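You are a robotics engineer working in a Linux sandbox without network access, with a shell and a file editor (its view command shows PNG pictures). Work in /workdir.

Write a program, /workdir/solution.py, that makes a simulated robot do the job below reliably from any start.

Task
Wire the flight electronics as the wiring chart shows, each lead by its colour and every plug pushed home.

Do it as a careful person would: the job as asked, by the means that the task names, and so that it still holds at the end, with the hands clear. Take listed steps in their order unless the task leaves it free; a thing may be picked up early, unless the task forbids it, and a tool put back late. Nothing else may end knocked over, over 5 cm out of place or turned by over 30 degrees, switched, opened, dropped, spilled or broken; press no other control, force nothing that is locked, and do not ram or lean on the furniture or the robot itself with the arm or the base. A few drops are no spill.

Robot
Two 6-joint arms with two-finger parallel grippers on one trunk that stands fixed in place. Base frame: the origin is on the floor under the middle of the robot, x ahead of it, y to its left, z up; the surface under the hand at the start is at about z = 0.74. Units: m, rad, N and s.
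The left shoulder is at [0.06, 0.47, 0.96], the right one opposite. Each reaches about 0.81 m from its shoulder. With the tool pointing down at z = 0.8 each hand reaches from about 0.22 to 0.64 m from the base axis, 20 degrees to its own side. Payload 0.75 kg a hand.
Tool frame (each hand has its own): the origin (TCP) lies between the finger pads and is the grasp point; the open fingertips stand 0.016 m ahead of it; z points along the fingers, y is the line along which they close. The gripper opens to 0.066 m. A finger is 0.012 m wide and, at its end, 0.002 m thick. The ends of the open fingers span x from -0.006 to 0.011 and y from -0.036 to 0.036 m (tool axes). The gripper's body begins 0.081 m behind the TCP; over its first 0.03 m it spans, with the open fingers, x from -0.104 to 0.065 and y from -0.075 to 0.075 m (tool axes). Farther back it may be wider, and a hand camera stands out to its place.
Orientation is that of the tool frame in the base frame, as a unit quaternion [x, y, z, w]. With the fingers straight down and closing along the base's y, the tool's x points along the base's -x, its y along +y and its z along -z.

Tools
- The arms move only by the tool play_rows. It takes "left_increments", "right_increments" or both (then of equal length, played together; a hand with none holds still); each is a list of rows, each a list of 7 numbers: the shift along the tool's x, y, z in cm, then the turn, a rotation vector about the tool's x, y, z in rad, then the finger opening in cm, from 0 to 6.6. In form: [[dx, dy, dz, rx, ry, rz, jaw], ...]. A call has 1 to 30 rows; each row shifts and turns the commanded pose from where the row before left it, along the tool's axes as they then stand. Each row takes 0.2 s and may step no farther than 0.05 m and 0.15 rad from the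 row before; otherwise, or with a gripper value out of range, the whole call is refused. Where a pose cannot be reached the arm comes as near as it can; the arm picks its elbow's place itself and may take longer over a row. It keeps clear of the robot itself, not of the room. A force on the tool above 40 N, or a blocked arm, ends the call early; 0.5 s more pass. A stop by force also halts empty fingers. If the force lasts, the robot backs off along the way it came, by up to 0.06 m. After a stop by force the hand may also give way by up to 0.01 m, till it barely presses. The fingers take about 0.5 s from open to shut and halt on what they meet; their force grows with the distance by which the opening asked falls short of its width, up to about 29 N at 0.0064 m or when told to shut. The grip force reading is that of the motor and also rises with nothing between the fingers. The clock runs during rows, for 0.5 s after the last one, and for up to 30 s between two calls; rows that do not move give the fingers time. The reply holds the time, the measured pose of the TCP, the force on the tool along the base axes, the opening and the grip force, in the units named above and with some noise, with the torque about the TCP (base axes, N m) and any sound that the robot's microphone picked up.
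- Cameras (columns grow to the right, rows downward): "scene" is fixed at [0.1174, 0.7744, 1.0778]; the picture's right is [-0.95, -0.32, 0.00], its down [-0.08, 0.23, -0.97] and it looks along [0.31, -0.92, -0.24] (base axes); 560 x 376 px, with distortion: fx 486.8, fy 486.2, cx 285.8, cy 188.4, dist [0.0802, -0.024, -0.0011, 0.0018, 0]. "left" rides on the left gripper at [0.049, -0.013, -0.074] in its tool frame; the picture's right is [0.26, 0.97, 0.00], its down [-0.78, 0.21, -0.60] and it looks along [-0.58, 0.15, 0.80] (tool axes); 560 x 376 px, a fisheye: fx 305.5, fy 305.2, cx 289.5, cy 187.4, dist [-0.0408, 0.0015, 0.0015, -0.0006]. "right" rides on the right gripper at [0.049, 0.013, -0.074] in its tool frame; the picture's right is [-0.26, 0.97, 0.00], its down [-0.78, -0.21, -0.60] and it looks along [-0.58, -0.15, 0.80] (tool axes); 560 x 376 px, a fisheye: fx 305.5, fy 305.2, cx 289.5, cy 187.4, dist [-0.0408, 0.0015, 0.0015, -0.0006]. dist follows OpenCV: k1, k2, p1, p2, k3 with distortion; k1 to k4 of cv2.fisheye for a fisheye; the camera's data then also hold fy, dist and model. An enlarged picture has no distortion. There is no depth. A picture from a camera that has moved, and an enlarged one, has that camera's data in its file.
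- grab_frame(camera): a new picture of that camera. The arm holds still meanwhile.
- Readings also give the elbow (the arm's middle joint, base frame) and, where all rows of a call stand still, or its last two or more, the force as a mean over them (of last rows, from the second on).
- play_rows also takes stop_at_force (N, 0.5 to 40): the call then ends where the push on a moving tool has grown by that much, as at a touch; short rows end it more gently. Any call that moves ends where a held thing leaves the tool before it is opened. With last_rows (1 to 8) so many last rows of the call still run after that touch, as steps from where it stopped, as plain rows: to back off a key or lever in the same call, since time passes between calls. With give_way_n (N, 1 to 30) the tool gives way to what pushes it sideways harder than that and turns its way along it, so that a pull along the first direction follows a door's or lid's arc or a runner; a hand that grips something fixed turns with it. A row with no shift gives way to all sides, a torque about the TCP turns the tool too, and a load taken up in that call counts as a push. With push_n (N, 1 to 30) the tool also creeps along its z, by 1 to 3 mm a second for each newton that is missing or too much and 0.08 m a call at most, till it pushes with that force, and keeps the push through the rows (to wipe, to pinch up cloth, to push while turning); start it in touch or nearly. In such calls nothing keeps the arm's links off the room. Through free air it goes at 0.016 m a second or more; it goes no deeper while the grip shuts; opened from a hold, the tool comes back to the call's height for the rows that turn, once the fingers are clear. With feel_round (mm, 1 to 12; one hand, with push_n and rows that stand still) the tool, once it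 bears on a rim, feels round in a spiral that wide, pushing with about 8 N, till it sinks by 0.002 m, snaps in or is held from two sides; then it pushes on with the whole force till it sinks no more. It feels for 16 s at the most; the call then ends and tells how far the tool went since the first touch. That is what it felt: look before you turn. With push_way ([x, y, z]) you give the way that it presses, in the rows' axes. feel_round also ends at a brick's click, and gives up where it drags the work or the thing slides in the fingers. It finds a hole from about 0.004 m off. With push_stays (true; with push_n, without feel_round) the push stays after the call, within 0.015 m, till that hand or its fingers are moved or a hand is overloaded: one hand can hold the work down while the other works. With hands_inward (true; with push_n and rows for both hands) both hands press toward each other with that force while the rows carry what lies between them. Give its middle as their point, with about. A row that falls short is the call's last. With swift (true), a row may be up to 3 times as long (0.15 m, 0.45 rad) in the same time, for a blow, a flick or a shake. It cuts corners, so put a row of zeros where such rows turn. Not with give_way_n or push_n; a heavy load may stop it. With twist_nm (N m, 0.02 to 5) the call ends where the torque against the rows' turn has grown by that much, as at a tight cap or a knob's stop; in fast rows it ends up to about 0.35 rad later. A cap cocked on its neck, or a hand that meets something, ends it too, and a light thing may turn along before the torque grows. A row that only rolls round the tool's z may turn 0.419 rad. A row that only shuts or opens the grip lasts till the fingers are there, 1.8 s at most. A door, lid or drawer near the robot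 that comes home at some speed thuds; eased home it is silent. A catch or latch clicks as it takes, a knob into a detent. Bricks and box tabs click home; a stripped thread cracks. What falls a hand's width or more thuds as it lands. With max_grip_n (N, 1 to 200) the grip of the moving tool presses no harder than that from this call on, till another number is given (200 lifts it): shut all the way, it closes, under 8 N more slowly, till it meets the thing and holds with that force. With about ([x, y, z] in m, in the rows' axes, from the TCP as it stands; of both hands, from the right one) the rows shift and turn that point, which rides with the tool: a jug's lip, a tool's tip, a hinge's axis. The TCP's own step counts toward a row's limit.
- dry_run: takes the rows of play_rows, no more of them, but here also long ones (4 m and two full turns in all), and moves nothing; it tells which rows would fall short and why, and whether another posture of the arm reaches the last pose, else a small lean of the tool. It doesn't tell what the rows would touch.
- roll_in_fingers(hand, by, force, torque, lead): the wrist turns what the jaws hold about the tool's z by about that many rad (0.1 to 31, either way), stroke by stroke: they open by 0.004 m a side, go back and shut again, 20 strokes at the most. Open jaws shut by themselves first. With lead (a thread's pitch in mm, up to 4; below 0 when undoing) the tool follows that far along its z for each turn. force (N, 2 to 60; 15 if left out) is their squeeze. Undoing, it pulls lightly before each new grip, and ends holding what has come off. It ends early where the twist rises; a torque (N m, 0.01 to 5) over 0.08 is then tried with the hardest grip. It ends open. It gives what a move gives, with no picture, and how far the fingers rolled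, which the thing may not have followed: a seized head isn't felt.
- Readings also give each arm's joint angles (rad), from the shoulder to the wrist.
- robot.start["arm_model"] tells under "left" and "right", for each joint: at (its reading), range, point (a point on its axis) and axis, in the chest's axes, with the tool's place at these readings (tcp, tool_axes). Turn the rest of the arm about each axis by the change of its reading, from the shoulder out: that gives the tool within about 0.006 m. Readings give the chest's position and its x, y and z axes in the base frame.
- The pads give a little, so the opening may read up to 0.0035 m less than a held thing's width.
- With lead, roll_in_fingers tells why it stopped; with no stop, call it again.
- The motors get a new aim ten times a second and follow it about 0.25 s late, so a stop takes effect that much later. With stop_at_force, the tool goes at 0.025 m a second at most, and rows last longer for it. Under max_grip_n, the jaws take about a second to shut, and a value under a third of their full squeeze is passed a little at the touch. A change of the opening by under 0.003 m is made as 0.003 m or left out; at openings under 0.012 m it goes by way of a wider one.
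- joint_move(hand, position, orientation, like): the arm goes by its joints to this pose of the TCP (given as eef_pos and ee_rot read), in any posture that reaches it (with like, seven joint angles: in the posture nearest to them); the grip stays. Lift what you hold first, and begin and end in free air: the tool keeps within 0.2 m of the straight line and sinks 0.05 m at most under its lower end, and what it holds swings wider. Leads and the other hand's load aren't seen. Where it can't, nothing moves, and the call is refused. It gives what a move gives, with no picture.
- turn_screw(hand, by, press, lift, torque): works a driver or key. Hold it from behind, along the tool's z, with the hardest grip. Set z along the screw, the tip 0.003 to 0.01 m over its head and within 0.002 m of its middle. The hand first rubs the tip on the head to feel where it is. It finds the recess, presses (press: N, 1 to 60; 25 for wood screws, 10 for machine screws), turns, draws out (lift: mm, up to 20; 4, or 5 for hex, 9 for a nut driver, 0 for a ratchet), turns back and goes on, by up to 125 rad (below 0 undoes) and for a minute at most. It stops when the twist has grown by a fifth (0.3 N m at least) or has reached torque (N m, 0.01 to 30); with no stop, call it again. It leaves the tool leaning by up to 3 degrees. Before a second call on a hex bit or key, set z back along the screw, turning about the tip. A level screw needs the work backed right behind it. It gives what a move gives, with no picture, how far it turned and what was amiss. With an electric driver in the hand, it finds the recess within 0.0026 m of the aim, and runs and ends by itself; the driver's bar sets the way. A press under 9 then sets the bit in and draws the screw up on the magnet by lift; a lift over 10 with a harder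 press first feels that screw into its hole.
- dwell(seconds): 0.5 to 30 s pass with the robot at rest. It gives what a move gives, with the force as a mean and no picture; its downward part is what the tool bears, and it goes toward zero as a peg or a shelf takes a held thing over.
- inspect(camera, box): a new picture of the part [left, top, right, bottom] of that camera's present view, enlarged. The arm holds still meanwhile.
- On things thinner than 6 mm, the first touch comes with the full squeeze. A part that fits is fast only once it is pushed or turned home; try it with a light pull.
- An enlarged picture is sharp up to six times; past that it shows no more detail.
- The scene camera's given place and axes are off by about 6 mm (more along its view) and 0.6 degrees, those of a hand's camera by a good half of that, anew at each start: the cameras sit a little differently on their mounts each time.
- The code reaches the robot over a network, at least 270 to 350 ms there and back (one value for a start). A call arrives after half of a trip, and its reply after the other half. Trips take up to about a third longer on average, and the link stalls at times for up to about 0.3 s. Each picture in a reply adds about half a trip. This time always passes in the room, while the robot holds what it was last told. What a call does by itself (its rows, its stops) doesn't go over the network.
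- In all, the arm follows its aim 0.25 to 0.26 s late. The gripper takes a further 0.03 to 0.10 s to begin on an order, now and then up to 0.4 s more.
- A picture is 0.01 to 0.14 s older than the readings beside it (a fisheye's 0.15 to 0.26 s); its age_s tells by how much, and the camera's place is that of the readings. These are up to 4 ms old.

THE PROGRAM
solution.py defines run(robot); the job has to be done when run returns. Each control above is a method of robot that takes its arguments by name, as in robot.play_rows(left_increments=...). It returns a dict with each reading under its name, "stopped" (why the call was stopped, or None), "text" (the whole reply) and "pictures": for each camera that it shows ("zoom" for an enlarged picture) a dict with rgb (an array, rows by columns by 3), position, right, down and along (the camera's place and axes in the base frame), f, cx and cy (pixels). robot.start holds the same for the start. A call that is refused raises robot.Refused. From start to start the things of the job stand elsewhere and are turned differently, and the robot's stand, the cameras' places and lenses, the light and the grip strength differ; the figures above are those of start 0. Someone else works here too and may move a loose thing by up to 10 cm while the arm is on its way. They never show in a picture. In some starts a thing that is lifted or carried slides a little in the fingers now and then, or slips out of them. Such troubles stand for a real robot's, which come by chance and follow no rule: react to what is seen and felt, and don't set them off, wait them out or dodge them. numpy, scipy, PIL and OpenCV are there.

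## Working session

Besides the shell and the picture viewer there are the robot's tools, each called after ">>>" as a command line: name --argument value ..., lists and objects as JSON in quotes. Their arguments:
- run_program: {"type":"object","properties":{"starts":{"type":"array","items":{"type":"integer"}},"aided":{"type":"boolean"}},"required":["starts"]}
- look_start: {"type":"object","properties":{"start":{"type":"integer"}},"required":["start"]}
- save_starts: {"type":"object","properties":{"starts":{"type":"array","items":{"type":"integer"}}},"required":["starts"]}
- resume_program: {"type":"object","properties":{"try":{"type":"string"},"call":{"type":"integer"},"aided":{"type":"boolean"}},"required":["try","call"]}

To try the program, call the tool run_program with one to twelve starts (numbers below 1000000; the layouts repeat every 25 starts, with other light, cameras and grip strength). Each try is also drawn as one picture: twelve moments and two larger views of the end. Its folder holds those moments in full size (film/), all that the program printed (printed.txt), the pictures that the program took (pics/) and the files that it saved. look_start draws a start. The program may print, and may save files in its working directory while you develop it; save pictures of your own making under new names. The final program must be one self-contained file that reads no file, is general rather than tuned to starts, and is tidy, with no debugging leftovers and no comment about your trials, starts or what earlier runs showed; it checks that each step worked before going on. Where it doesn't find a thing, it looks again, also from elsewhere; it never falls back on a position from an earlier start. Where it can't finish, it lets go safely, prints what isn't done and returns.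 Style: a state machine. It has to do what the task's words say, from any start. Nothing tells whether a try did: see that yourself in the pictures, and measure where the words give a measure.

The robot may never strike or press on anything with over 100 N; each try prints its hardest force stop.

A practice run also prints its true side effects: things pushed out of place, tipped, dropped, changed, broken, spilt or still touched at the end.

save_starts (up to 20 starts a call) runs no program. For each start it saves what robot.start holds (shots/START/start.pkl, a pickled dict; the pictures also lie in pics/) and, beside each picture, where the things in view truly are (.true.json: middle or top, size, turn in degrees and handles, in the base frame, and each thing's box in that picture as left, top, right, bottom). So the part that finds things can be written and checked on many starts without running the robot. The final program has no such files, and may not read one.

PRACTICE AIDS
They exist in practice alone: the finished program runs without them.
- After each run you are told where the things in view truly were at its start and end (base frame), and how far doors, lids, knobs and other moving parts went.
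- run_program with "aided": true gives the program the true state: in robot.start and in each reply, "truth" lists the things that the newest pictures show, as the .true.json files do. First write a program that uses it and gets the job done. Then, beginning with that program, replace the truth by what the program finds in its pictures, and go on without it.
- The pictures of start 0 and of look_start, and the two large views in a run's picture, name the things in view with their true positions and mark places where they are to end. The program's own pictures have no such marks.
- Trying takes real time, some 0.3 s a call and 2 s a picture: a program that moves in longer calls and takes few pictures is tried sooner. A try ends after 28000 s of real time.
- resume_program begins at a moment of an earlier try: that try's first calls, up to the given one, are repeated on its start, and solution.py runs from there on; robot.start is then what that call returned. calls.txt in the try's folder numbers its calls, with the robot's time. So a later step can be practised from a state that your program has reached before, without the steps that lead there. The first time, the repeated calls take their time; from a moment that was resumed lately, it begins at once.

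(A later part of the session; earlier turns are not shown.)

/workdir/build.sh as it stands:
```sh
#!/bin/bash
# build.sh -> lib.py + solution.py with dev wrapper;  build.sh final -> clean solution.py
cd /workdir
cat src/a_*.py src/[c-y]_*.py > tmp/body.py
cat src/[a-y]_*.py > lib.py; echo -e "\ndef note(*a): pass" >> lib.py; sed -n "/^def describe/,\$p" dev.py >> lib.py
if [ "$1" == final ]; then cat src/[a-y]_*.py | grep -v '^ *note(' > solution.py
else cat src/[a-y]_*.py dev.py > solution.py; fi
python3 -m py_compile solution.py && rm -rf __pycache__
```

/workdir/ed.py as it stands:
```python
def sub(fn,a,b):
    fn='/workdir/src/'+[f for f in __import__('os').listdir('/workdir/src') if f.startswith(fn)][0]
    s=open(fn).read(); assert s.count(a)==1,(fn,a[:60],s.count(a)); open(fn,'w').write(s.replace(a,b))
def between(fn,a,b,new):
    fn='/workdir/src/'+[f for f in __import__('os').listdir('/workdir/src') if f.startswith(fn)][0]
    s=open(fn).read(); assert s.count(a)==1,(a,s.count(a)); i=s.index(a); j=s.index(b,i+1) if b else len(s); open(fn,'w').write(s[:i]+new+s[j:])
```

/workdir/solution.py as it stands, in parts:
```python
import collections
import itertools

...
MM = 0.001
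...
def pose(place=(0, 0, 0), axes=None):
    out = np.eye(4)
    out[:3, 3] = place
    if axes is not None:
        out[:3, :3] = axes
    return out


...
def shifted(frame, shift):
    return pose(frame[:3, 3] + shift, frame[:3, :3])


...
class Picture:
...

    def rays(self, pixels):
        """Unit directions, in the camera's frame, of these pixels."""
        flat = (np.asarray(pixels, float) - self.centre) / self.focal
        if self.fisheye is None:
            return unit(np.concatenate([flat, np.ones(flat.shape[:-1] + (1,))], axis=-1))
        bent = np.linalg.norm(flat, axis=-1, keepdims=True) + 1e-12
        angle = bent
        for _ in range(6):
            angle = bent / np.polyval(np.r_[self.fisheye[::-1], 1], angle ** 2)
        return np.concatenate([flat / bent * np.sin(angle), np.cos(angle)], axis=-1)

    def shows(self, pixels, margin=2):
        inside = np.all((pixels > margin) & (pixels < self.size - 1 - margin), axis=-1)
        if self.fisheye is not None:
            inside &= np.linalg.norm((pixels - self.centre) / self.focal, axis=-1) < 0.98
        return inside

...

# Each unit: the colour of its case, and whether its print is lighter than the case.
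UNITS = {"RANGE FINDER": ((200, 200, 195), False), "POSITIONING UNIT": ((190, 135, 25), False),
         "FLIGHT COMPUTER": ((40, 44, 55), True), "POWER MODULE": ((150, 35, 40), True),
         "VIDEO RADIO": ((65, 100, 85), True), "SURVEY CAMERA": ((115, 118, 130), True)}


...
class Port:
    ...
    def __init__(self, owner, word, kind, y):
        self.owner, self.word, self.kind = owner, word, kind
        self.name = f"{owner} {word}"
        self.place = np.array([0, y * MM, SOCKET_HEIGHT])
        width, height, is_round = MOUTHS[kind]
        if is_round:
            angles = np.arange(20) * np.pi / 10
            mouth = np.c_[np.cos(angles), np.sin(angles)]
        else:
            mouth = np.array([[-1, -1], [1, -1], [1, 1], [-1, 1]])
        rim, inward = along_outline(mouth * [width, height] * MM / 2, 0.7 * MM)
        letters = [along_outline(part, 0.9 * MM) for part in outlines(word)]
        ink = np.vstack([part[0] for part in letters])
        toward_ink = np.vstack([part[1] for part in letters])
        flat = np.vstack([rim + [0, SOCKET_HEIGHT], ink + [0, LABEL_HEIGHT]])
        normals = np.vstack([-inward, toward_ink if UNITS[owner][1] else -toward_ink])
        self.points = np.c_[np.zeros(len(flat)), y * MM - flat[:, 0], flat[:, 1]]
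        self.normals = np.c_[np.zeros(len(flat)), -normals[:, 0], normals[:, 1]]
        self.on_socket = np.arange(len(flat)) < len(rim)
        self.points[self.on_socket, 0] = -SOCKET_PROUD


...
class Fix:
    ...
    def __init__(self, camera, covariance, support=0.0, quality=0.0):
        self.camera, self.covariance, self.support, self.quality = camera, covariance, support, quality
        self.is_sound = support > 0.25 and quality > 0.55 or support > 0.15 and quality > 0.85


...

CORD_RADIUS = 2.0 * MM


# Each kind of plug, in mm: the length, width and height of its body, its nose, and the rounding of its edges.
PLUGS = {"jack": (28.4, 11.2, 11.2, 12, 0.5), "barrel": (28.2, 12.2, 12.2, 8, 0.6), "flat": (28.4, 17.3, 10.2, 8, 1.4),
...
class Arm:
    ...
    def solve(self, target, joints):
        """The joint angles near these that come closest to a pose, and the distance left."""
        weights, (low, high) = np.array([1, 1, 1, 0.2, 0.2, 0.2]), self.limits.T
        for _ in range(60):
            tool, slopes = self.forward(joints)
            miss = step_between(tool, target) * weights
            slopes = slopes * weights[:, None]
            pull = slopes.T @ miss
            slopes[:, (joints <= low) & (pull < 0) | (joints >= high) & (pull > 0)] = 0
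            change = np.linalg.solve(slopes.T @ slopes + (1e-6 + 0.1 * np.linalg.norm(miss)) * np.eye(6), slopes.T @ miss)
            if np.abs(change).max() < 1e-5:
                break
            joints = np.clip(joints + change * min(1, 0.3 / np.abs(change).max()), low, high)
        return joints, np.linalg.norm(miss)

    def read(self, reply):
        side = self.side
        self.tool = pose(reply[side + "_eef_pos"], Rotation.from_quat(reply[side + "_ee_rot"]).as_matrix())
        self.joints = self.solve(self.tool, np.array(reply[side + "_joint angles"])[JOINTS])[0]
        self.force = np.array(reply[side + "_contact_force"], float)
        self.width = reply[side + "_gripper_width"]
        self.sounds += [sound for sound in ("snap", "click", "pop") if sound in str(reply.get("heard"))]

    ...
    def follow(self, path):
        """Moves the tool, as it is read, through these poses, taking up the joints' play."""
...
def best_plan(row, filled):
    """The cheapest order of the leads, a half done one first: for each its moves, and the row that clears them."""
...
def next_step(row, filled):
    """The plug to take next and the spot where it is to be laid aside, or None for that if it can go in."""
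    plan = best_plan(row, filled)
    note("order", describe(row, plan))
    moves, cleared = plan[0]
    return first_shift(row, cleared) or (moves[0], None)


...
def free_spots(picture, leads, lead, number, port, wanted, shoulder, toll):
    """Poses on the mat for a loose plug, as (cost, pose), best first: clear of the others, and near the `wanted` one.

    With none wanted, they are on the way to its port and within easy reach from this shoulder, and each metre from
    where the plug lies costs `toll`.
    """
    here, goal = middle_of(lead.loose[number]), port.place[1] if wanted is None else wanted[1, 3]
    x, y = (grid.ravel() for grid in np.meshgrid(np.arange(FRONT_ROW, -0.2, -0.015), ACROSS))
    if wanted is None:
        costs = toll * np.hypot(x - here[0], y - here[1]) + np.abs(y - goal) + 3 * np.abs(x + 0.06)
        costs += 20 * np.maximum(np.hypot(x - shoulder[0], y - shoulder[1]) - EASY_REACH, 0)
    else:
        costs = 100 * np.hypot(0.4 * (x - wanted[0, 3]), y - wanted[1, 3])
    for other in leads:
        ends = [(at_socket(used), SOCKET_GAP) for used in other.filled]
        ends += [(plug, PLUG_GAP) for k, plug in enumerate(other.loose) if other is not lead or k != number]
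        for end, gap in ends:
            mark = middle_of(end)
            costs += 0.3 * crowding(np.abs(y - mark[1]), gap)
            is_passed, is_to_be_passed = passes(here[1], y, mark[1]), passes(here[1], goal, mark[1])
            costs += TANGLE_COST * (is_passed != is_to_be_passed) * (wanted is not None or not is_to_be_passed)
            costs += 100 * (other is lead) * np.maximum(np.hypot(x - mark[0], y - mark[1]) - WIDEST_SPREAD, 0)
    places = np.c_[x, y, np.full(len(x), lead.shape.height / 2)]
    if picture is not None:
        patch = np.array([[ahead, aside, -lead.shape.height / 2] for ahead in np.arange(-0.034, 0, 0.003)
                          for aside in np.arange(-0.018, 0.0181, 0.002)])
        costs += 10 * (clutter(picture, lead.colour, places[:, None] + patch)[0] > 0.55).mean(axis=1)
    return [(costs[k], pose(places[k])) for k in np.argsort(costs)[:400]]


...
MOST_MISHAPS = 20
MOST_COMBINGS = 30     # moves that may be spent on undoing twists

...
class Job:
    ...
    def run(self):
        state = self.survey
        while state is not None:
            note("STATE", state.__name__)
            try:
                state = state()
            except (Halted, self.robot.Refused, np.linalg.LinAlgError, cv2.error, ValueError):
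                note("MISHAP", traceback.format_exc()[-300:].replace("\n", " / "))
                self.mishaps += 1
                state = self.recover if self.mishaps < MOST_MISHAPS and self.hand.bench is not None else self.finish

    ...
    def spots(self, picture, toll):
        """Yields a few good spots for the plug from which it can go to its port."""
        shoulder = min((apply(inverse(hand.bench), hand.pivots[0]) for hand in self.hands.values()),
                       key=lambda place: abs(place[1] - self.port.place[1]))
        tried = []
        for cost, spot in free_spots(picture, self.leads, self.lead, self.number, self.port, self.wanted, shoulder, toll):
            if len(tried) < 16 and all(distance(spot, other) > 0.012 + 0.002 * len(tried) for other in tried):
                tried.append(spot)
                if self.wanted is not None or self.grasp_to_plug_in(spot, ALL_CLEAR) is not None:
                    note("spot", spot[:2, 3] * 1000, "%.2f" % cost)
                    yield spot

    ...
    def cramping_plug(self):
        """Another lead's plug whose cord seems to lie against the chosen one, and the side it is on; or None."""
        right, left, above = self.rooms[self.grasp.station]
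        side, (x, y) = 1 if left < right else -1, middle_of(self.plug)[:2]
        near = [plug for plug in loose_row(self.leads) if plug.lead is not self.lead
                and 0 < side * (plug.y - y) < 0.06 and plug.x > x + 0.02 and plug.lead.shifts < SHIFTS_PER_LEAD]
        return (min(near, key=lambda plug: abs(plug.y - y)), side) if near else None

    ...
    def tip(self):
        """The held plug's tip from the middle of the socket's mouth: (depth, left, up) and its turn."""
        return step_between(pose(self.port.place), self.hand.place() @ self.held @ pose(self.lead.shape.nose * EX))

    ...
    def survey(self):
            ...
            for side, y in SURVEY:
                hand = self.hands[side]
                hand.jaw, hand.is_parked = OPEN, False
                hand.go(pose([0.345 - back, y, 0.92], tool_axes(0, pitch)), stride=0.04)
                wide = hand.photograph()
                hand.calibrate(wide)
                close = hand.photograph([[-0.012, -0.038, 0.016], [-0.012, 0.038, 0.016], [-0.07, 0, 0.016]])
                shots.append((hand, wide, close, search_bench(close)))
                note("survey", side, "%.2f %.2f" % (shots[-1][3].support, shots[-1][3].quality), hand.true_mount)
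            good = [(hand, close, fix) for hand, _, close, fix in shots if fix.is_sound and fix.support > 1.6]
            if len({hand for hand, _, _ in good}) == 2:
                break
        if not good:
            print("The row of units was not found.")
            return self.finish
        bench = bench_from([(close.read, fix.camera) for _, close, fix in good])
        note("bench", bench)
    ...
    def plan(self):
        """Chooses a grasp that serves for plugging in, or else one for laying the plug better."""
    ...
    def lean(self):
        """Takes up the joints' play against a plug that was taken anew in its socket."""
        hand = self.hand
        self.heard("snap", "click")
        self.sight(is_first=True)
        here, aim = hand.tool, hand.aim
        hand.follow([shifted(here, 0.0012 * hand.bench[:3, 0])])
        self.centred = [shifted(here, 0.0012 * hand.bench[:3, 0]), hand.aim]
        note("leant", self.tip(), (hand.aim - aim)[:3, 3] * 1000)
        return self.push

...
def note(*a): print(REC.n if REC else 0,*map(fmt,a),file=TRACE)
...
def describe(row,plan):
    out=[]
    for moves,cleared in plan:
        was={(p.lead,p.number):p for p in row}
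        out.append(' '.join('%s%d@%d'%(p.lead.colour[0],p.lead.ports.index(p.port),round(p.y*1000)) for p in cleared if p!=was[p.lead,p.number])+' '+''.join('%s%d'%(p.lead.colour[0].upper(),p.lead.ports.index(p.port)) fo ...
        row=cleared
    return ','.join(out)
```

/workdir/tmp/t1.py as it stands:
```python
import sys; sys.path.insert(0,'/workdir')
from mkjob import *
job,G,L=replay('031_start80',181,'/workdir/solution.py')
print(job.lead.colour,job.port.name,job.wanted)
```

```bash
cd /workdir; sed -n 1,54p src/e_arm.py; cat src/f_hand.py
```

```text
# ---------------------------------------------------------------------------------------------
# The arms.
# ---------------------------------------------------------------------------------------------

JOINTS = [0, 1, 3, 4, 5, 6]
STIFFNESS = np.array([65, 250, 280, 70, 140, 12])  # N m per rad
PLAY = np.array([3, 28, 17, 5, 5, 5]) * 0.001      # rad of command that friction swallows on a reversal
SAG = np.array([0, 7, 0, 5, -3, -3]) * 0.001       # reading less command, in the middle of that play
LEAST_BEND = 0.13                                  # rad, of the elbow
SETTLING_ROWS = 3
OPEN = 0.066


def tool_axes(yaw, pitch):
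    """Fingers down, leaning forward by the pitch, closing across the heading."""
    return turn(yaw * EZ) @ turn(-pitch * EY) @ np.diag([-1.0, 1.0, -1.0])


def line(first, last, stride, swing=0.1):
    """Poses at even steps from the first (left out) to the last."""
    step = step_between(first, last)
    count = int(max(1, np.ceil(np.linalg.norm(step[:3]) / stride), np.ceil(np.linalg.norm(step[3:]) / swing)))
    return [stepped(first, step * (k + 1) / count) for k in range(count)]


class Halted(Exception):
    """A move ended early: on force, at the end of the arm's reach or because the held plug left the fingers."""


class Arm:
    """One arm. Its joints have play, so it keeps apart what it told and what it reads."""

    def __init__(self, robot, side):
        self.robot, self.side = robot, side
        start = robot.start
        model = start["arm_model"][side]
        chest = pose(start["chest position"], square(np.transpose(start["chest axes"])))
        self.zero = np.array(model["at"])[JOINTS]
        self.limits = np.array(model["range"])[JOINTS]
        self.limits[2, 0] = LEAST_BEND
        self.pivots = apply(chest, np.array(model["point"])[JOINTS])
        self.axes = unit(np.array(model["axis"])[JOINTS] @ chest[:3, :3].T)
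        self.zero_tool = chest @ pose(model["tcp"], square(np.transpose(model["tool_axes"])))
        self.sounds = []
        self.read(start)
        self.aim, self.aim_joints, self.sag = self.tool, self.joints, SAG.copy()
        self.jaw = OPEN

    def forward(self, joints):
        """The tool's pose at these joint angles, and its slopes."""
        frame, axes, pivots = np.eye(4), [], []
        for angle, axis, pivot in zip(joints - self.zero, self.axes, self.pivots):
            axes.append(frame[:3, :3] @ axis)
            pivots.append(apply(frame, pivot))
# ---------------------------------------------------------------------------------------------
# The hands: fingers and camera, and where they truly are at the bench.
# ---------------------------------------------------------------------------------------------

FINGERTIP = np.array([7.5, 0, 16]) * MM  # the corner of the fingers' ends that is nearest the camera
PAD_MIDDLE = 2.5 * MM
PAD_GIVE = 1.5 * MM                      # by this much a held plug reads narrower than it is

# Sections through a finger in the tool frame: z, least and greatest x, least and greatest y beyond the opening.
FINGER = np.array([[16, -2.5, 7.5, 0, 2], [-10, -7, 15, 2.6, 12], [-35, -11, 21, 5, 28], [-81, -19, 30, 10, 42]]) * MM
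GRIPPER_BODY = np.array([[x, y, z] for x in (-104, -20, 65) for y in (-75, 0, 75) for z in (-81, -111)]) * MM

LONGEST_WIND_UP = 0.066                  # by which the command may lead the tool round the waist

# How far the readings may be off, and over how long a way such an error lasts: first each joint's angle and the
# bench's place, then what is left over in the camera's pose.
ERROR_SIZES = np.r_[np.array([0.7, 0.5, 0.7, 3.5, 1.8, 2.5]) * DEG, [4 * MM] * 3, [2 * MM] * 3, [0.6 * DEG] * 3]
ERROR_SPANS = np.repeat([150.0, 0.1], [9, 6])


def finger_corners(opening, side, sections=FINGER):
    return np.array([[x, side * (opening / 2 + out), z] for z, front, back, inner, outer in sections
                     for x in (front, back) for out in (inner, outer)])


def mount_by_fingertips(picture, mount, opening):
    """Moves the camera's place on the gripper to where the fingertips show it. Returns it and the match."""
    cell, margin = 0.2 * MM, 65
    outline = np.array([[-14.5, 2.6], [-9.7, 0], [0, 0], [0, 1.2], [-1.8, 7]]) * MM
    points, inward = along_outline(outline, 0.3 * MM, closed=False)
    low, size = outline.min(axis=0), np.ceil(np.ptp(outline, axis=0) / cell).astype(int) + 1
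    x, y = np.meshgrid(*[first + np.arange(-margin, count + margin) * cell for first, count in zip(low, size)],
                       indexing="ij")
    normal, pull, match = np.zeros((3, 3)), np.zeros(3), 1.0
    for side in (-1, 1):
        tip = FINGERTIP + side * (opening - 0.9 * MM) / 2 * EY
        pixels = picture.project(apply(inverse(mount), tip + np.stack([x, side * y, 0 * x], axis=-1)))
        scores = edge_matches(sample(picture.grey, pixels), picture.shows(pixels), (points - low) / cell, -inward, size)
        ray = unit(tip + np.r_[(highest(scores) - margin) * cell * [1, side], 0] - mount[:3, 3])
        across = np.eye(3) - np.outer(ray, ray)
        normal, pull, match = normal + across, pull + across @ tip, min(match, scores.max())
    return pose(np.linalg.solve(normal, pull), mount[:3, :3]), match


class Hand(Arm):
    """An arm that tracks, by the labels in its pictures, how far its readings are off.

    A `place` is a true pose of the tool in the bench frame.
    """

    def __init__(self, robot, side):
        super().__init__(robot, side)
        self.read(robot.dwell(seconds=1.0))
        self.lens = Picture(robot.grab_frame(camera=side)["pictures"][side])
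        self.mount = self.true_mount = inverse(self.tool) @ self.lens.read
        self.mounts, self.tint = [], mat_tint(self.lens)
        self.calibrate(self.lens)
        self.set_bench(None)
        self.is_parked = False

    def calibrate(self, picture):
        mount = self.mount
        for _ in range(2):
            mount, match = mount_by_fingertips(picture, mount, self.width)
        if match > 0.75:
            self.mounts.append(mount[:3, 3])
            self.true_mount = pose(np.median(self.mounts, axis=0), mount[:3, :3])

    def set_bench(self, bench):
        self.bench, self.last_seen_from = bench, self.tool
        self.errors, self.covariance = np.zeros(len(ERROR_SIZES)), np.diag(ERROR_SIZES ** 2)

    def leftover(self):
        return self.errors[9:] + np.r_[self.errors[6:9], 0, 0, 0]

    def camera(self):
        twist = inverse(self.forward(self.joints)[0]) @ self.forward(self.joints + self.errors[:6])[0]
        return stepped(inverse(self.bench) @ self.tool @ twist @ self.true_mount, self.leftover())

    def place(self):
        return self.camera() @ inverse(self.true_mount)

    def in_base(self, place):
        return self.bench @ stepped(place @ self.true_mount, -self.leftover()) @ inverse(self.true_mount)

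    def reading_at(self, place):
        joints = self.solve(self.in_base(place), self.home_joints(place))[0]
        return self.in_base(place) @ inverse(self.forward(joints)[0]) @ self.forward(joints - self.errors[:6])[0]

    def move(self, *places, stride):
        self.is_parked = False
        self.go(*map(self.reading_at, places), stride=stride)

    def shift(self, *steps):
        """Shifts the command, without any turn, by each (vector in the bench's axes, rows)."""
        aims = [self.aim]
        for vector, rows in steps:
            step = np.r_[self.bench[:3, :3] @ vector / rows, 0, 0, 0]
            for _ in range(rows):
                aims.append(stepped(aims[-1], step))
        self.play(aims[1:] + aims[-1:] * SETTLING_ROWS)

    def press(self, rest, force, point):
        """Commands beyond the pose `rest` so that the soft joints push this point of the tool toward the units.

        The waist is softest. Where it would have to wind up too far, the socket bears a side load.
        """
        tool, slopes = self.forward(self.joints)
        slopes = slopes[:3] + np.cross(slopes[3:].T, tool[:3, :3] @ point).T
        ahead, aside = self.bench[:3, :2].T @ slopes
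        most = LONGEST_WIND_UP * STIFFNESS[0] / np.linalg.norm(slopes[:, 0])
        side_load = (np.clip(force * ahead[0], -most, most) - force * ahead[0]) / aside[0]
        joints = self.solve(rest, self.aim_joints)[0] + (force * ahead + side_load * aside) / STIFFNESS
        self.play(line(self.aim, self.forward(joints)[0], 0.01))

    def relax(self):
        self.play(line(self.aim, self.forward(self.joints - self.sag)[0], 0.04, 0.12))

    def photograph(self, points=None, widest=140):
        """A plain picture, or an enlarged one that holds these points of the tool frame, within so many pixels."""
        if points is None:
            picture = Picture(self.robot.grab_frame(camera=self.side)["pictures"][self.side])
        else:
            pixels = self.lens.project(apply(inverse(self.true_mount), np.asarray(points)))
            half = np.clip(np.ptp(pixels, axis=0).max() / 2 + 8, 60, widest)
            middle = np.clip((pixels.min(axis=0) + pixels.max(axis=0)) / 2, half, self.lens.size - half)
            box = np.round(np.r_[middle - half, middle + half]).astype(int).tolist()
            picture = Picture(self.robot.inspect(camera=self.side, box=box)["pictures"]["zoom"])
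        self.read_from(picture)
        picture.mat = mat_colour(picture, self.tint)
        for side in (-1, 1):
            for upper in (1, 2, 3):
                corners = finger_corners(self.width, side, FINGER[upper - 1:upper + 1])
                picture.hide(apply(inverse(self.true_mount), corners), rank=1 + int(side * self.mount[1, 3] > 0))
        return picture

    def read_from(self, picture):
        self.tool = picture.read @ inverse(self.mount)
        self.joints = self.solve(self.tool, self.joints)[0]

    def grow_doubt(self):
        """Allows for the way gone. Returns the covariance of the camera's pose and its slopes by the errors."""
        travel = step_between(self.last_seen_from, self.tool)
        kept = np.exp(-(np.linalg.norm(travel[:3]) + 0.3 * np.linalg.norm(travel[3:]) + 0.002) / ERROR_SPANS)
        self.errors, self.last_seen_from = kept * self.errors, self.tool
        self.covariance = np.outer(kept, kept) * self.covariance + np.diag((1 - kept ** 2) * ERROR_SIZES ** 2)
        tool, slopes = self.forward(self.joints + self.errors[:6])
        slopes[:3] += np.cross(slopes[3:].T, tool[:3, :3] @ self.true_mount[:3, 3]).T
        slopes = np.hstack([np.kron(np.eye(2), self.bench[:3, :3].T) @ slopes, np.eye(6, 3), np.eye(6)])
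        return slopes @ self.covariance @ slopes.T, slopes

    def orient(self, picture):
        """Corrects the hand's place by the labels in its newest picture. Returns their fix."""
        doubt, guess = self.grow_doubt()[0], self.camera()
        variances = np.diag(doubt)
        reach = 4 * np.sqrt(variances[:3].max() + variances[3:].max() * (guess[0, 3] ** 2 + guess[2, 3] ** 2))
        fix = locate(picture, guess, doubt, np.clip(reach, 0.004, 0.03))
        if fix.is_sound:
            self.adopt(fix)
        note("fix", self.side[0], "%.1f" % (1000 * reach), step_between(guess, self.camera()), "%.2f %.2f" % (fix.support, fix.quality), self.errors[:6] / DEG)
        picture.camera, picture.doubt = self.camera(), fix.covariance if fix.is_sound else doubt
        return fix

    def adopt(self, fix):
        """Shares out among the errors what lies between the camera's supposed pose and this fix."""
        doubt, slopes = self.grow_doubt()
        gain = self.covariance @ slopes.T @ np.linalg.inv(doubt)
        for _ in range(4):
            self.errors = self.errors + gain @ step_between(self.camera(), fix.camera)
        self.covariance = self.covariance - gain @ (doubt - fix.covariance - spread(0.1 * MM, 0.03 * DEG)) @ gain.T

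    def ease(self, places):
        """How well the arm goes through these places in turn: 1 with room to spare, 0 or less if it cannot."""
        angles, ease = self.solve(self.in_base(places[0]), self.home_joints(places[0]))[0], 1.0
        for place in places:
            angles, miss = self.solve(self.in_base(place), angles)
            joints = angles - self.errors[:6]
            room = np.minimum(joints - self.limits[:, 0], self.limits[:, 1] - joints)
            ease = min(ease, 1 - miss / (0.3 * MM), (joints[2] - 0.3) / 0.25, (joints[4] - 0.12) / 0.2,
                       (room[1] - 0.035) / 0.2, (room[[0, 3, 4, 5]].min() - 0.12) / 0.2)
            if ease < -0.3:
                break
        return ease

    def home_joints(self, place):
        """A posture with the elbow up and the wrist bent down, facing this place."""
        facing = heading(apply(self.bench, place[:3, 3]) - self.pivots[0])
        waist = self.zero[0] + wrapped(facing - heading(self.zero_tool[:3, 3] - self.pivots[0])) * self.axes[0, 2]
        return np.array([waist, 0.4, 1.3, 0, 1.2, self.zero[5] + waist - self.zero[0]])
```

```bash
cd /workdir; cat src/h_cords.py; sed -n 13,72p src/g_plan.py; sed -n 70,102p src/d_plug.py
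```

```text
# ---------------------------------------------------------------------------------------------
# Cords: how they run over the mat, and how they are twisted round each other.
# ---------------------------------------------------------------------------------------------

CELLS = np.dstack(np.meshgrid(np.arange(-0.41, 0, MM), np.arange(*MAT_ENDS, MM), 3 * MM, indexing="ij"))
CORD_VIEWS = {"right": (-0.45, -0.34, -0.23, -0.12, -0.01), "left": (0.05, 0.16, 0.27)}
SHORTEST_COURSE = 0.33  # a traced lead that is shorter than this has been cut short


def pale_lines(rgb, seen):
    """How much each cell stands out as part of something bright and narrow, other than the table's long rim."""
    level = np.where(seen, chroma_of(rgb)[1], 9).astype(np.float32)
    bright = cv2.morphologyEx(level, cv2.MORPH_TOPHAT, cv2.getStructuringElement(cv2.MORPH_ELLIPSE, (27, 27)))
    narrow = cv2.morphologyEx(level, cv2.MORPH_TOPHAT, cv2.getStructuringElement(cv2.MORPH_ELLIPSE, (9, 9)))
    rim = cv2.morphologyEx(cv2.dilate(np.where(seen, narrow, 1), np.ones((3, 13))), cv2.MORPH_OPEN, np.ones((1, 90)))
    return ramp(np.where(CELLS[..., 0] > -MAT_DEPTH, bright - 0.1, narrow - rim), 0.13, 0.12)


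def map_cords(pictures):
    """For each colour, how much each cell looks like that lead in the picture taken most nearly above it.

    Under None it tells which cells may hide a cord.
    """
    maps = {colour: np.zeros(CELLS.shape[:2], np.float32) for colour in LEADS}
    nearest, is_dark = np.full(CELLS.shape[:2], np.inf), np.ones(CELLS.shape[:2], bool)
    for picture in pictures:
        picture.hidden = cv2.dilate(picture.hidden, np.ones((17, 17), np.uint8))
        pixels = picture.project(apply(inverse(picture.camera), CELLS))
        rgb, seen = sample(picture.rgb, pixels), picture.shows_freely(pixels)
        away = np.abs(CELLS[..., 1] - picture.camera[1, 3])
        better = seen & (away < nearest)
        nearest[better], is_dark[better] = away[better], rgb[better].max(axis=1) < 30
        for colour in LEADS:
            maps[colour][better] = likeness(rgb[better], colour, picture.mat)
        maps["white"][better] = ramp(maps["white"][better], 0.3, 0.3) * pale_lines(rgb, seen)[better]
    maps[None] = np.maximum(is_dark | (CELLS[..., 0] < -MAT_DEPTH), np.max(list(maps.values()), axis=0))
    return maps


def cell_of(points):
    return np.clip(np.round((points[..., :2] - CELLS[0, 0, :2]) / MM), 0, np.array(CELLS.shape[:2]) - 1).astype(int)


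def cheapest_ways(costs, starts):
    """For each cell, the least cost of getting there from one of the starts, and the number of the cell before it."""
    index = np.arange(costs.size).reshape(costs.shape)
    sides = [(index[:, :-1], index[:, 1:], 0.5), (index[:-1], index[1:], 0.5),
             (index[:-1, :-1], index[1:, 1:], 0.707), (index[:-1, 1:], index[1:, :-1], 0.707)]
    graph = sum(csr_matrix((((costs.flat[one] + costs.flat[other]) * half).ravel(), (one.ravel(), other.ravel())),
                           (costs.size, costs.size)) for one, other, half in sides)
    totals, before, _ = dijkstra(graph, False, index[tuple(starts.T)], return_predecessors=True, min_only=True)
    return totals.reshape(costs.shape), before


def way_back(before, cell):
    way = [np.ravel_multi_index(cell, CELLS.shape[:2])]
    while before[way[-1]] >= 0:
        way.append(before[way[-1]])
    return np.transpose(np.unravel_index(way, CELLS.shape[:2]))


def trace_cord(maps, colour, plugs):
    """Points along a lead from its left plug to its right one and on to the units; None if it cannot be followed.

    It is followed from the far end of its loop to either plug.
    """
    own = cv2.GaussianBlur(maps[colour], (0, 0), 1.0)
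    costs = 1 / (0.01 + 0.12 * maps[None] + own ** 2)
    ends = np.array([middle_of(plug) for plug in plugs])
    totals, before = cheapest_ways(costs, cell_of(ends))
    away = np.linalg.norm(CELLS - ends.mean(axis=0), axis=2) / MM
    far_end = highest((1.3 * away - 0.3 * totals) * (own > 0.7))
    first = way_back(before, far_end)
    is_left = np.array_equal(first[-1], cell_of(ends[0]))
    used = cv2.polylines(np.zeros(own.shape, np.uint8), [first[8:, ::-1].astype(np.int32)], False, 1, 7)
    second = way_back(cheapest_ways(np.maximum(costs, 12 * used), cell_of(ends[[int(is_left)]]))[1], far_end)
    cells = np.vstack([first[::-1], second])[::1 if is_left else -1]
    is_own = own[tuple(cells.T)] > 0.5
    cells = cells[is_own.argmax():len(cells) - is_own[::-1].argmax()]
    course = gaussian_filter1d(CELLS[tuple(cells.T)][:, :2], 2, axis=0, mode="nearest")[::3]
    length = np.linalg.norm(np.diff(course, axis=0), axis=1).sum()
    note("course", colour, "%.0f %.2f" % (1000 * length, is_own.mean()))
    if length < SHORTEST_COURSE or is_own.mean() < 0.5:
        return None
    return np.vstack([[0, ends[0, 1]], course, [0, ends[1, 1]]])


def crossings(first, second):
    """Where two lines of points cross: the segment of each, and whether the second passes to the first's left."""
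    def sides(line, points):
        run, offset = np.diff(line, axis=0)[:, None], points - line[:-1, None]
        return run[..., 0] * offset[..., 1] > run[..., 1] * offset[..., 0]

    of_first, of_second = sides(first, second), sides(second, first).T
    one, other = np.nonzero((of_first[:, :-1] != of_first[:, 1:]) & (of_second[:-1] != of_second[1:]))
    return zip(one, other, of_first[one, other + 1])


def twist_between(maps, first, second):
    """The crossings of two leads summed by their sense: 0 if they come apart freely, 2 or -2 if they are hooked.

    Each lead is given as its colour and its course, drawn on to the units at both ends. There it counts as lying on
    top, since that is how its plug would be carried. Crossings that are not clear count toward no twist.
    """
    total = unclear = 0
    for one, other, is_leftward in crossings(first[1], second[1]):
        point = (first[1][one] + first[1][one + 1]) / 2
        heights = []
        for (colour, course), at in ((first, one), (second, other)):
            if at in (0, len(course) - 2):
                heights.append(2 - 10 * course[at:at + 2, 0].min())
            else:
                heights.append(maps[colour][tuple(cell_of(np.linspace(course[at], course[at + 1], 4)).T)].mean())
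        note("crossing", first[0], second[0], point * 1000, int(is_leftward), "%.2f %.2f" % tuple(heights))
        if abs(heights[0] - heights[1]) < 0.2 and max(heights) < 2:
            unclear += 1
        else:
            total += 1 if is_leftward == (heights[0] > heights[1]) else -1
    return int(np.sign(total)) * max(abs(total) - unclear, 0)


BOOT_STATION = 37 * MM
MOVING_STATIONS = np.array([9, 12, 15, 18, 21, 24, 37, 50, 62]) * MM
PLUGGING_PITCHES = np.arange(15, 46, 5) * DEG
MOVING_PITCHES = np.array([15, 5, 25, 35, -10, 45]) * DEG
TIPPING_ROLLS = np.array([-25, 38]) * DEG  # of the tool as it takes a plug that lies on its edge, and as it lets go
ALL_CLEAR = {BEST_STATION: (0.03, 0.03)}


def middle_of(plug):
    return apply(plug, np.array([-0.015, 0, 0]))


def distance(plug, other):
    return np.linalg.norm((middle_of(plug) - middle_of(other))[:2])


def at_socket(port, depth=None, up=0.0):
    """The plug's pose with its nose this deep in the socket (home if not given)."""
    nose = SHAPES[port.kind].nose
    return pose(port.place + [0 if depth is None else depth - nose, 0, up])


def way_in(port):
    """The poses through which a carried plug comes to its socket."""
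    return [at_socket(port, -STAGING_GAP, up=CARRY_HEIGHT - SOCKET_HEIGHT),
            at_socket(port, -STAGING_GAP, up=0.004), at_socket(port)]


def raised(place, height):
    """The tool drawn back along its fingers till it stands that much higher."""
    return shifted(place, height / place[2, 2] * place[:3, 2])


def strikes(place, opening, ports):
    """Whether the gripper would touch the mat, the units, the chart, the wall or the plugs in these ports."""
    if any(z < (0.05 if x > -0.06 else 0.008) for x, _, z in apply(place, GRIPPER_BODY)):
        return True
    fingers = [finger_corners(opening, side) for side in (-1, 1)]
    fingers += [(corners[4:] + corners[:-4]) / 2 for corners in fingers]
    x, y, z = apply(place, np.vstack([GRIPPER_BODY] + fingers)).T
    if np.any((x > -0.002) & (z < UNIT_HEIGHT + 0.018) | (x > 0.045 + 0.17 * z) | (y < MAT_ENDS[0])):
        return True
    for port in ports:
        shape = SHAPES[port.kind]
        x, y, z = apply(inverse(place), port.place - np.outer(np.arange(0, 0.052, 0.004), EX)).T
        front, back, _, outer = (np.interp(-z, -FINGER[:, 0], column) for column in FINGER.T[1:])
        radius = np.where(np.arange(len(x)) * 0.004 < shape.length, shape.width / 2, 0.004) + 0.001
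        if np.any((z < FINGERTIP[2] + radius) & (x > front - 0.005) & (x < back + 0.005)
                  & (np.abs(y) < opening / 2 + outer + radius)):
            return True
    return False


def clutter(picture, colour, points):
    """How much the picture shows other leads, and the lead of that colour, at a grid of points."""
    pixels = picture.project(apply(inverse(picture.camera), points))
    rgb, seen = sample(picture.rgb, pixels), picture.shows_freely(pixels) & (points[..., 0] < -0.006)
    others = np.max([likeness(rgb, other, picture.mat) for other in LEADS if other != colour], axis=0)
    return others * seen, likeness(rgb, colour, picture.mat) * seen

    width, height = picture.size
    rough = np.median(chroma_of(picture.rgb[:height // 4, width // 4:3 * width // 4].reshape(-1, 3))[0], axis=0)
    rgb = cv2.blur(picture.rgb, (5, 5))[::3, ::3].reshape(-1, 3)
    chroma, level = chroma_of(rgb)
    alike = (np.abs(chroma - rough - [0, 0.04]) < [0.06, 0.1]).all(axis=1) & (level > 4.6) & (rgb.max(axis=1) < 242)
    return np.median(chroma[alike], axis=0) if alike.sum() > 200 else rough


def mat_colour(picture, tint):
    """The mat's chroma and its brightness in this picture."""
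    chroma, level = chroma_of(cv2.blur(picture.rgb, (5, 5))[:picture.size[1] // 2:4, ::4].reshape(-1, 3))
    alike = (np.linalg.norm(chroma - tint, axis=1) < 0.08) & (level > 4.0)
    return tint, np.percentile(level[alike], 70) if alike.sum() > 50 else 4.9


def likeness(rgb, colour, mat):
    """How much these pixels look like a lead of that colour, from 0 to 1."""
    chroma, level = chroma_of(rgb)
    chroma = chroma - mat[0]
    _, hue, leeway, least = LEADS[colour]
    saturation = np.linalg.norm(chroma, axis=-1)
    if hue is None:
        paler = np.where(rgb[..., 2] < 248, 1.5 * (chroma[..., 0] - chroma[..., 1]), 3.3 * chroma[..., 0])
        return ramp(paler + 0.7 * np.maximum(level - mat[1], -0.12), 0.26, 0.25) * ramp(-saturation, -0.36, 0.12)
    off_hue = np.abs(wrapped(np.arctan2(chroma[..., 1], chroma[..., 0]) - hue * DEG)) / DEG
    return ramp(saturation, least, 0.8 * least) * ramp(-off_hue, -leeway, 10)


def plug_template(shape, yaw, cell):
    """Weights round a lying plug's middle: positive on its body, boot and cord, negative beside them."""
    steps = np.arange(-round(0.046 / cell), round(0.046 / cell) + 1) * cell
    x, y = np.meshgrid(steps, steps, indexing="ij")
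    along = x * np.cos(yaw) + y * np.sin(yaw) - shape.length / 2
```

```bash
cd /workdir; cat > tmp/e.py <<'EOF'
from ed import *
sub('a','''import collections
''','''"""Wires the flight electronics: six coloured leads, each between the two sockets that the wiring chart names.

The hand cameras find the row of units by its printed port names, and the plugs by their colour and outline. Leads
that lie threaded through each other are parted first. Then each plug is taken, measured in the fingers, lined up
with its socket by sight, pushed till it snaps and looked at. At the end every socket is looked at once more.
"""

import collections
''')
sub('h','''        point = (first[1][one] + first[1][one + 1]) / 2
''','')
sub('h','point * 1000','first[1][one] * 1000')
sub('j','''        here, aim = hand.tool, hand.aim
        hand.follow([shifted(here, 0.0012 * hand.bench[:3, 0])])
        self.centred = [shifted(here, 0.0012 * hand.bench[:3, 0]), hand.aim]
        note("leant", self.tip(), (hand.aim - aim)[:3, 3] * 1000)
''','''        ahead = shifted(hand.tool, 0.0012 * hand.bench[:3, 0])
        hand.follow([ahead])
        self.centred = [ahead, hand.aim]
        note("leant", self.tip())
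''')
sub('j','''        for cost, spot in free_spots(picture, self.leads, self.lead, self.number, self.port, self.wanted, shoulder, toll):''',
'''        for spot in free_spots(picture, self.leads, self.lead, self.number, self.port, self.wanted, shoulder, toll):''')
sub('j','''note("spot", spot[:2, 3] * 1000, "%.2f" % cost)''','''note("spot", spot[:2, 3] * 1000)''')
sub('i','''for a loose plug, as (cost, pose), best first''','''for a loose plug, best first''')
sub('i','''[(costs[k], pose(places[k])) for k in np.argsort(costs)[:400]]''','''[pose(places[k]) for k in np.argsort(costs)[:400]]''')
sub('i','''    plan = best_plan(row, filled)
    note("order", describe(row, plan))
    moves, cleared = plan[0]
''','''    moves, cleared = best_plan(row, filled)[0]
    note("order", describe(row, [(moves, cleared)]))
''')
sub('j','''(Halted, self.robot.Refused, np.linalg.LinAlgError, cv2.error, ValueError)''','''(Halted, self.robot.Refused, LookupError, ValueError, cv2.error)''')
sub('j','''        right, left, above = self.rooms[self.grasp.station]
''','''        right, left, _ = self.rooms[self.grasp.station]
''')
sub('e','''            change = np.linalg.solve(slopes.T @ slopes + (1e-6 + 0.1 * np.linalg.norm(miss)) * np.eye(6), slopes.T @ miss)
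''','''            damping = (1e-6 + 0.1 * np.linalg.norm(miss)) * np.eye(6)
            change = np.linalg.solve(slopes.T @ slopes + damping, slopes.T @ miss)
''')
sub('d','''CORD_RADIUS = 2.0 * MM


''','''CORD_RADIUS = 2.0 * MM

''')
sub('j','''MOST_COMBINGS = 30     #''','''MOST_COMBINGS = 30      #''')
EOF
PYTHONPATH=. python3 tmp/e.py; ./build.sh final; cp solution.py tmp/final.py; ./build.sh; wc -l tmp/final.py; awk 'length>120{print FILENAME": "FNR": "length}' tmp/final.py; python3 -m pyflakes tmp/final.py 2>&1 | head; python3 - <<'EOF'
import ast,re,collections
src=open('/workdir/tmp/final.py').read(); t=ast.parse(src)
# unused locals / globals / attributes
for f in ast.walk(t):
    if isinstance(f,ast.FunctionDef):
        st={n.id for n in ast.walk(f) if isinstance(n,ast.Name) and isinstance(n.ctx,ast.Store)}|{a.arg for a in f.args.args}
        ld={n.id for n in ast.walk(f) if isinstance(n,ast.Name) and isinstance(n.ctx,ast.Load)}
        u=st-ld-{'_','self'}
        if u: print('unused local',f.name,u)
words=collections.Counter(re.findall(r'\w+',src))
for n in ast.walk(t):
    if isinstance(n,(ast.FunctionDef,ast.ClassDef)) and words[n.name]<2: print('unused def',n.name)
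for n in t.body:
    if isinstance(n,ast.Assign):
        for x in ast.walk(n.targets[0]):
            if isinstance(x,ast.Name) and words[x.id]<2: print('unused const',x.id)
sa={n.attr for n in ast.walk(t) if isinstance(n,ast.Attribute) and isinstance(n.ctx,ast.Store)}; la={n.attr for n in ast.walk(t) if isinstance(n,ast.Attribute) and isinstance(n.ctx,ast.Load)}
print('attrs never read',sa-la)
import builtins
names={n.id for n in ast.walk(t) if isinstance(n,ast.Name) and isinstance(n.ctx,ast.Load)}
defs={n.id for n in ast.walk(t) if isinstance(n,ast.Name) and isinstance(n.ctx,ast.Store)}|{n.name for n in ast.walk(t) if isinstance(n,(ast.FunctionDef,ast.ClassDef))}|{a.arg for a in ast.walk(t) if isinstance(a,ast.arg)}|{(a.asname or a.name) for a in ast.walk(t) if isinstance(a,ast.alias)}|set(dir(builtins))
print('undefined',names-defs)
print('blank runs',[i for i,l in enumerate(src.split('\n')) if l.startswith(('def ','class ','# -----')) and not l.startswith('# ----- ') and src.split('\n')[i-1]=='' and (src.split('\n')[i-2]!='' or src.split('\n')[i-3]=='')])
EOF
```

```text
2335 tmp/final.py
python3.13: No module named pyflakes
unused def rays
attrs never read {'quality', 'word', 'owner'}
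undefined set()
blank runs [26, 251]
```

```bash
cd /workdir; cat > tmp/e.py <<'EOF'
from ed import *
between('a','''    def rays(self, pixels):''','''    def shows(self, pixels, margin=2):''','')
sub('c','''        self.owner, self.word, self.kind = owner, word, kind
        self.name = f"{owner} {word}"
''','''        self.name, self.kind = f"{owner} {word}", kind
''')
sub('c','''        self.camera, self.covariance, self.support, self.quality = camera, covariance, support, quality
''','''        self.camera, self.covariance, self.support = camera, covariance, support
''')
sub('f','''"%.2f %.2f" % (fix.support, fix.quality)''','''"%.2f %d" % (fix.support, fix.is_sound)''')
sub('j','''"%.2f %.2f" % (shots[-1][3].support, shots[-1][3].quality)''','''"%.2f %d" % (shots[-1][3].support, shots[-1][3].is_sound)''')
sub('c','''# Each unit: the colour of its case, and whether its print is lighter than the case.
UNITS = {"RANGE FINDER": ((200, 200, 195), False), "POSITIONING UNIT": ((190, 135, 25), False),
         "FLIGHT COMPUTER": ((40, 44, 55), True), "POWER MODULE": ((150, 35, 40), True),
         "VIDEO RADIO": ((65, 100, 85), True), "SURVEY CAMERA": ((115, 118, 130), True)}
''','''# The units whose print is darker than their case.
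PALE_UNITS = ("RANGE FINDER", "POSITIONING UNIT")
''')
sub('c','toward_ink if UNITS[owner][1] else -toward_ink','-toward_ink if owner in PALE_UNITS else toward_ink')
EOF
PYTHONPATH=. python3 tmp/e.py; grep -n "UNITS" src/*.py | cut -c1-120; ./build.sh final; cp solution.py tmp/final.py; ./build.sh; sed -n '22,28p;236,242p' tmp/final.py | cut -c1-100; grep -n "^# -------" -B3 tmp/final.py | grep -v -E "^[0-9]+-$" | cut -c1-80 | head -60
```

```text
src/c_bench.py:17:PALE_UNITS = ("RANGE FINDER", "POSITIONING UNIT")
src/c_bench.py:56:        normals = np.vstack([-inward, -toward_ink if owner in PALE_UNITS else toward_ink])

# ---------------------------------------------------------------------------------------------
# Geometry. A pose is a 4 x 4 matrix; a step is (shift, turn) in the outer frame's axes.
# ---------------------------------------------------------------------------------------------

def turn(vector):
    return cv2.Rodrigues(np.asarray(vector, float).reshape(3))[0]
        "128,-40 145,-38 160,-30 169,-17 172,0 170,17 163,30 151,38 136,42 119,40 | 121,27 130,29 "
        "141,28 149,23 154,14 156,4 154,-10 150,-20 141,-26 130,-27 123,-26 116,-21 111,-13 "
        "109,-1 110,11 114,20 "),
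}

# ---------------------------------------------------------------------------------------------
# The row of units. Bench frame: x into the units' fronts, y to the left, z up from the mat.
20-EX, EY, EZ = np.eye(3)
23:# ---------------------------------------------------------------------------
24-# Geometry. A pose is a 4 x 4 matrix; a step is (shift, turn) in the outer fr
25:# ---------------------------------------------------------------------------
--
238-        "109,-1 110,11 114,20 "),
239-}
241:# --------------------------------------------------------------------------
242-# The row of units. Bench frame: x into the units' fronts, y to the left, z 
243:# --------------------------------------------------------------------------
--
430-    return finely_placed(picture, camera, prior, covariance)
433:# --------------------------------------------------------------------------
434-# Plugs. Plug frame: origin in the middle of the shoulder, x along the nose,
435:# --------------------------------------------------------------------------
--
694-    return fitted, match, shape
697:# --------------------------------------------------------------------------
698-# The arms.
699:# --------------------------------------------------------------------------
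--
827-        self.play([self.aim] * 2)
830:# --------------------------------------------------------------------------
831-# The hands: fingers and camera, and where they truly are at the bench.
832:# --------------------------------------------------------------------------
--
1017-        return np.array([waist, 0.4, 1.3, 0, 1.2, self.zero[5] + waist - se
1020:# -------------------------------------------------------------------------
1021-# Grasps: where and how to take a plug.
1022:# -------------------------------------------------------------------------
--
1211-    return None
1214:# -------------------------------------------------------------------------
1215-# Cords: how they run over the mat, and how they are twisted round each oth
1216:# -------------------------------------------------------------------------
--
1329-    return int(np.sign(total)) * max(abs(total) - unclear, 0)
1332:# -------------------------------------------------------------------------
1333-# Leads, and the order of work. The leads go in one by one. Plugs that a co
1334-# in a row close before the units, between the sockets, where it passes beh
1335:# -------------------------------------------------------------------------
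--
1600-    return [pose(places[k]) for k in np.argsort(costs)[:400]]
1603:# -------------------------------------------------------------------------
1604-# The job: a state machine. Each state is a method that returns the next on
1605:# -------------------------------------------------------------------------
```

```bash
cd /workdir; echo >> src/b_words.py; ./build.sh; cd tmp; python3 t1.py
```

```text
yellow VIDEO RADIO LINK [[ 1.   0.   0.  -0. ]
 [ 0.   1.   0.  -0.1]
 [ 0.   0.   1.   0. ]
 [ 0.   0.   0.   1. ]]
```

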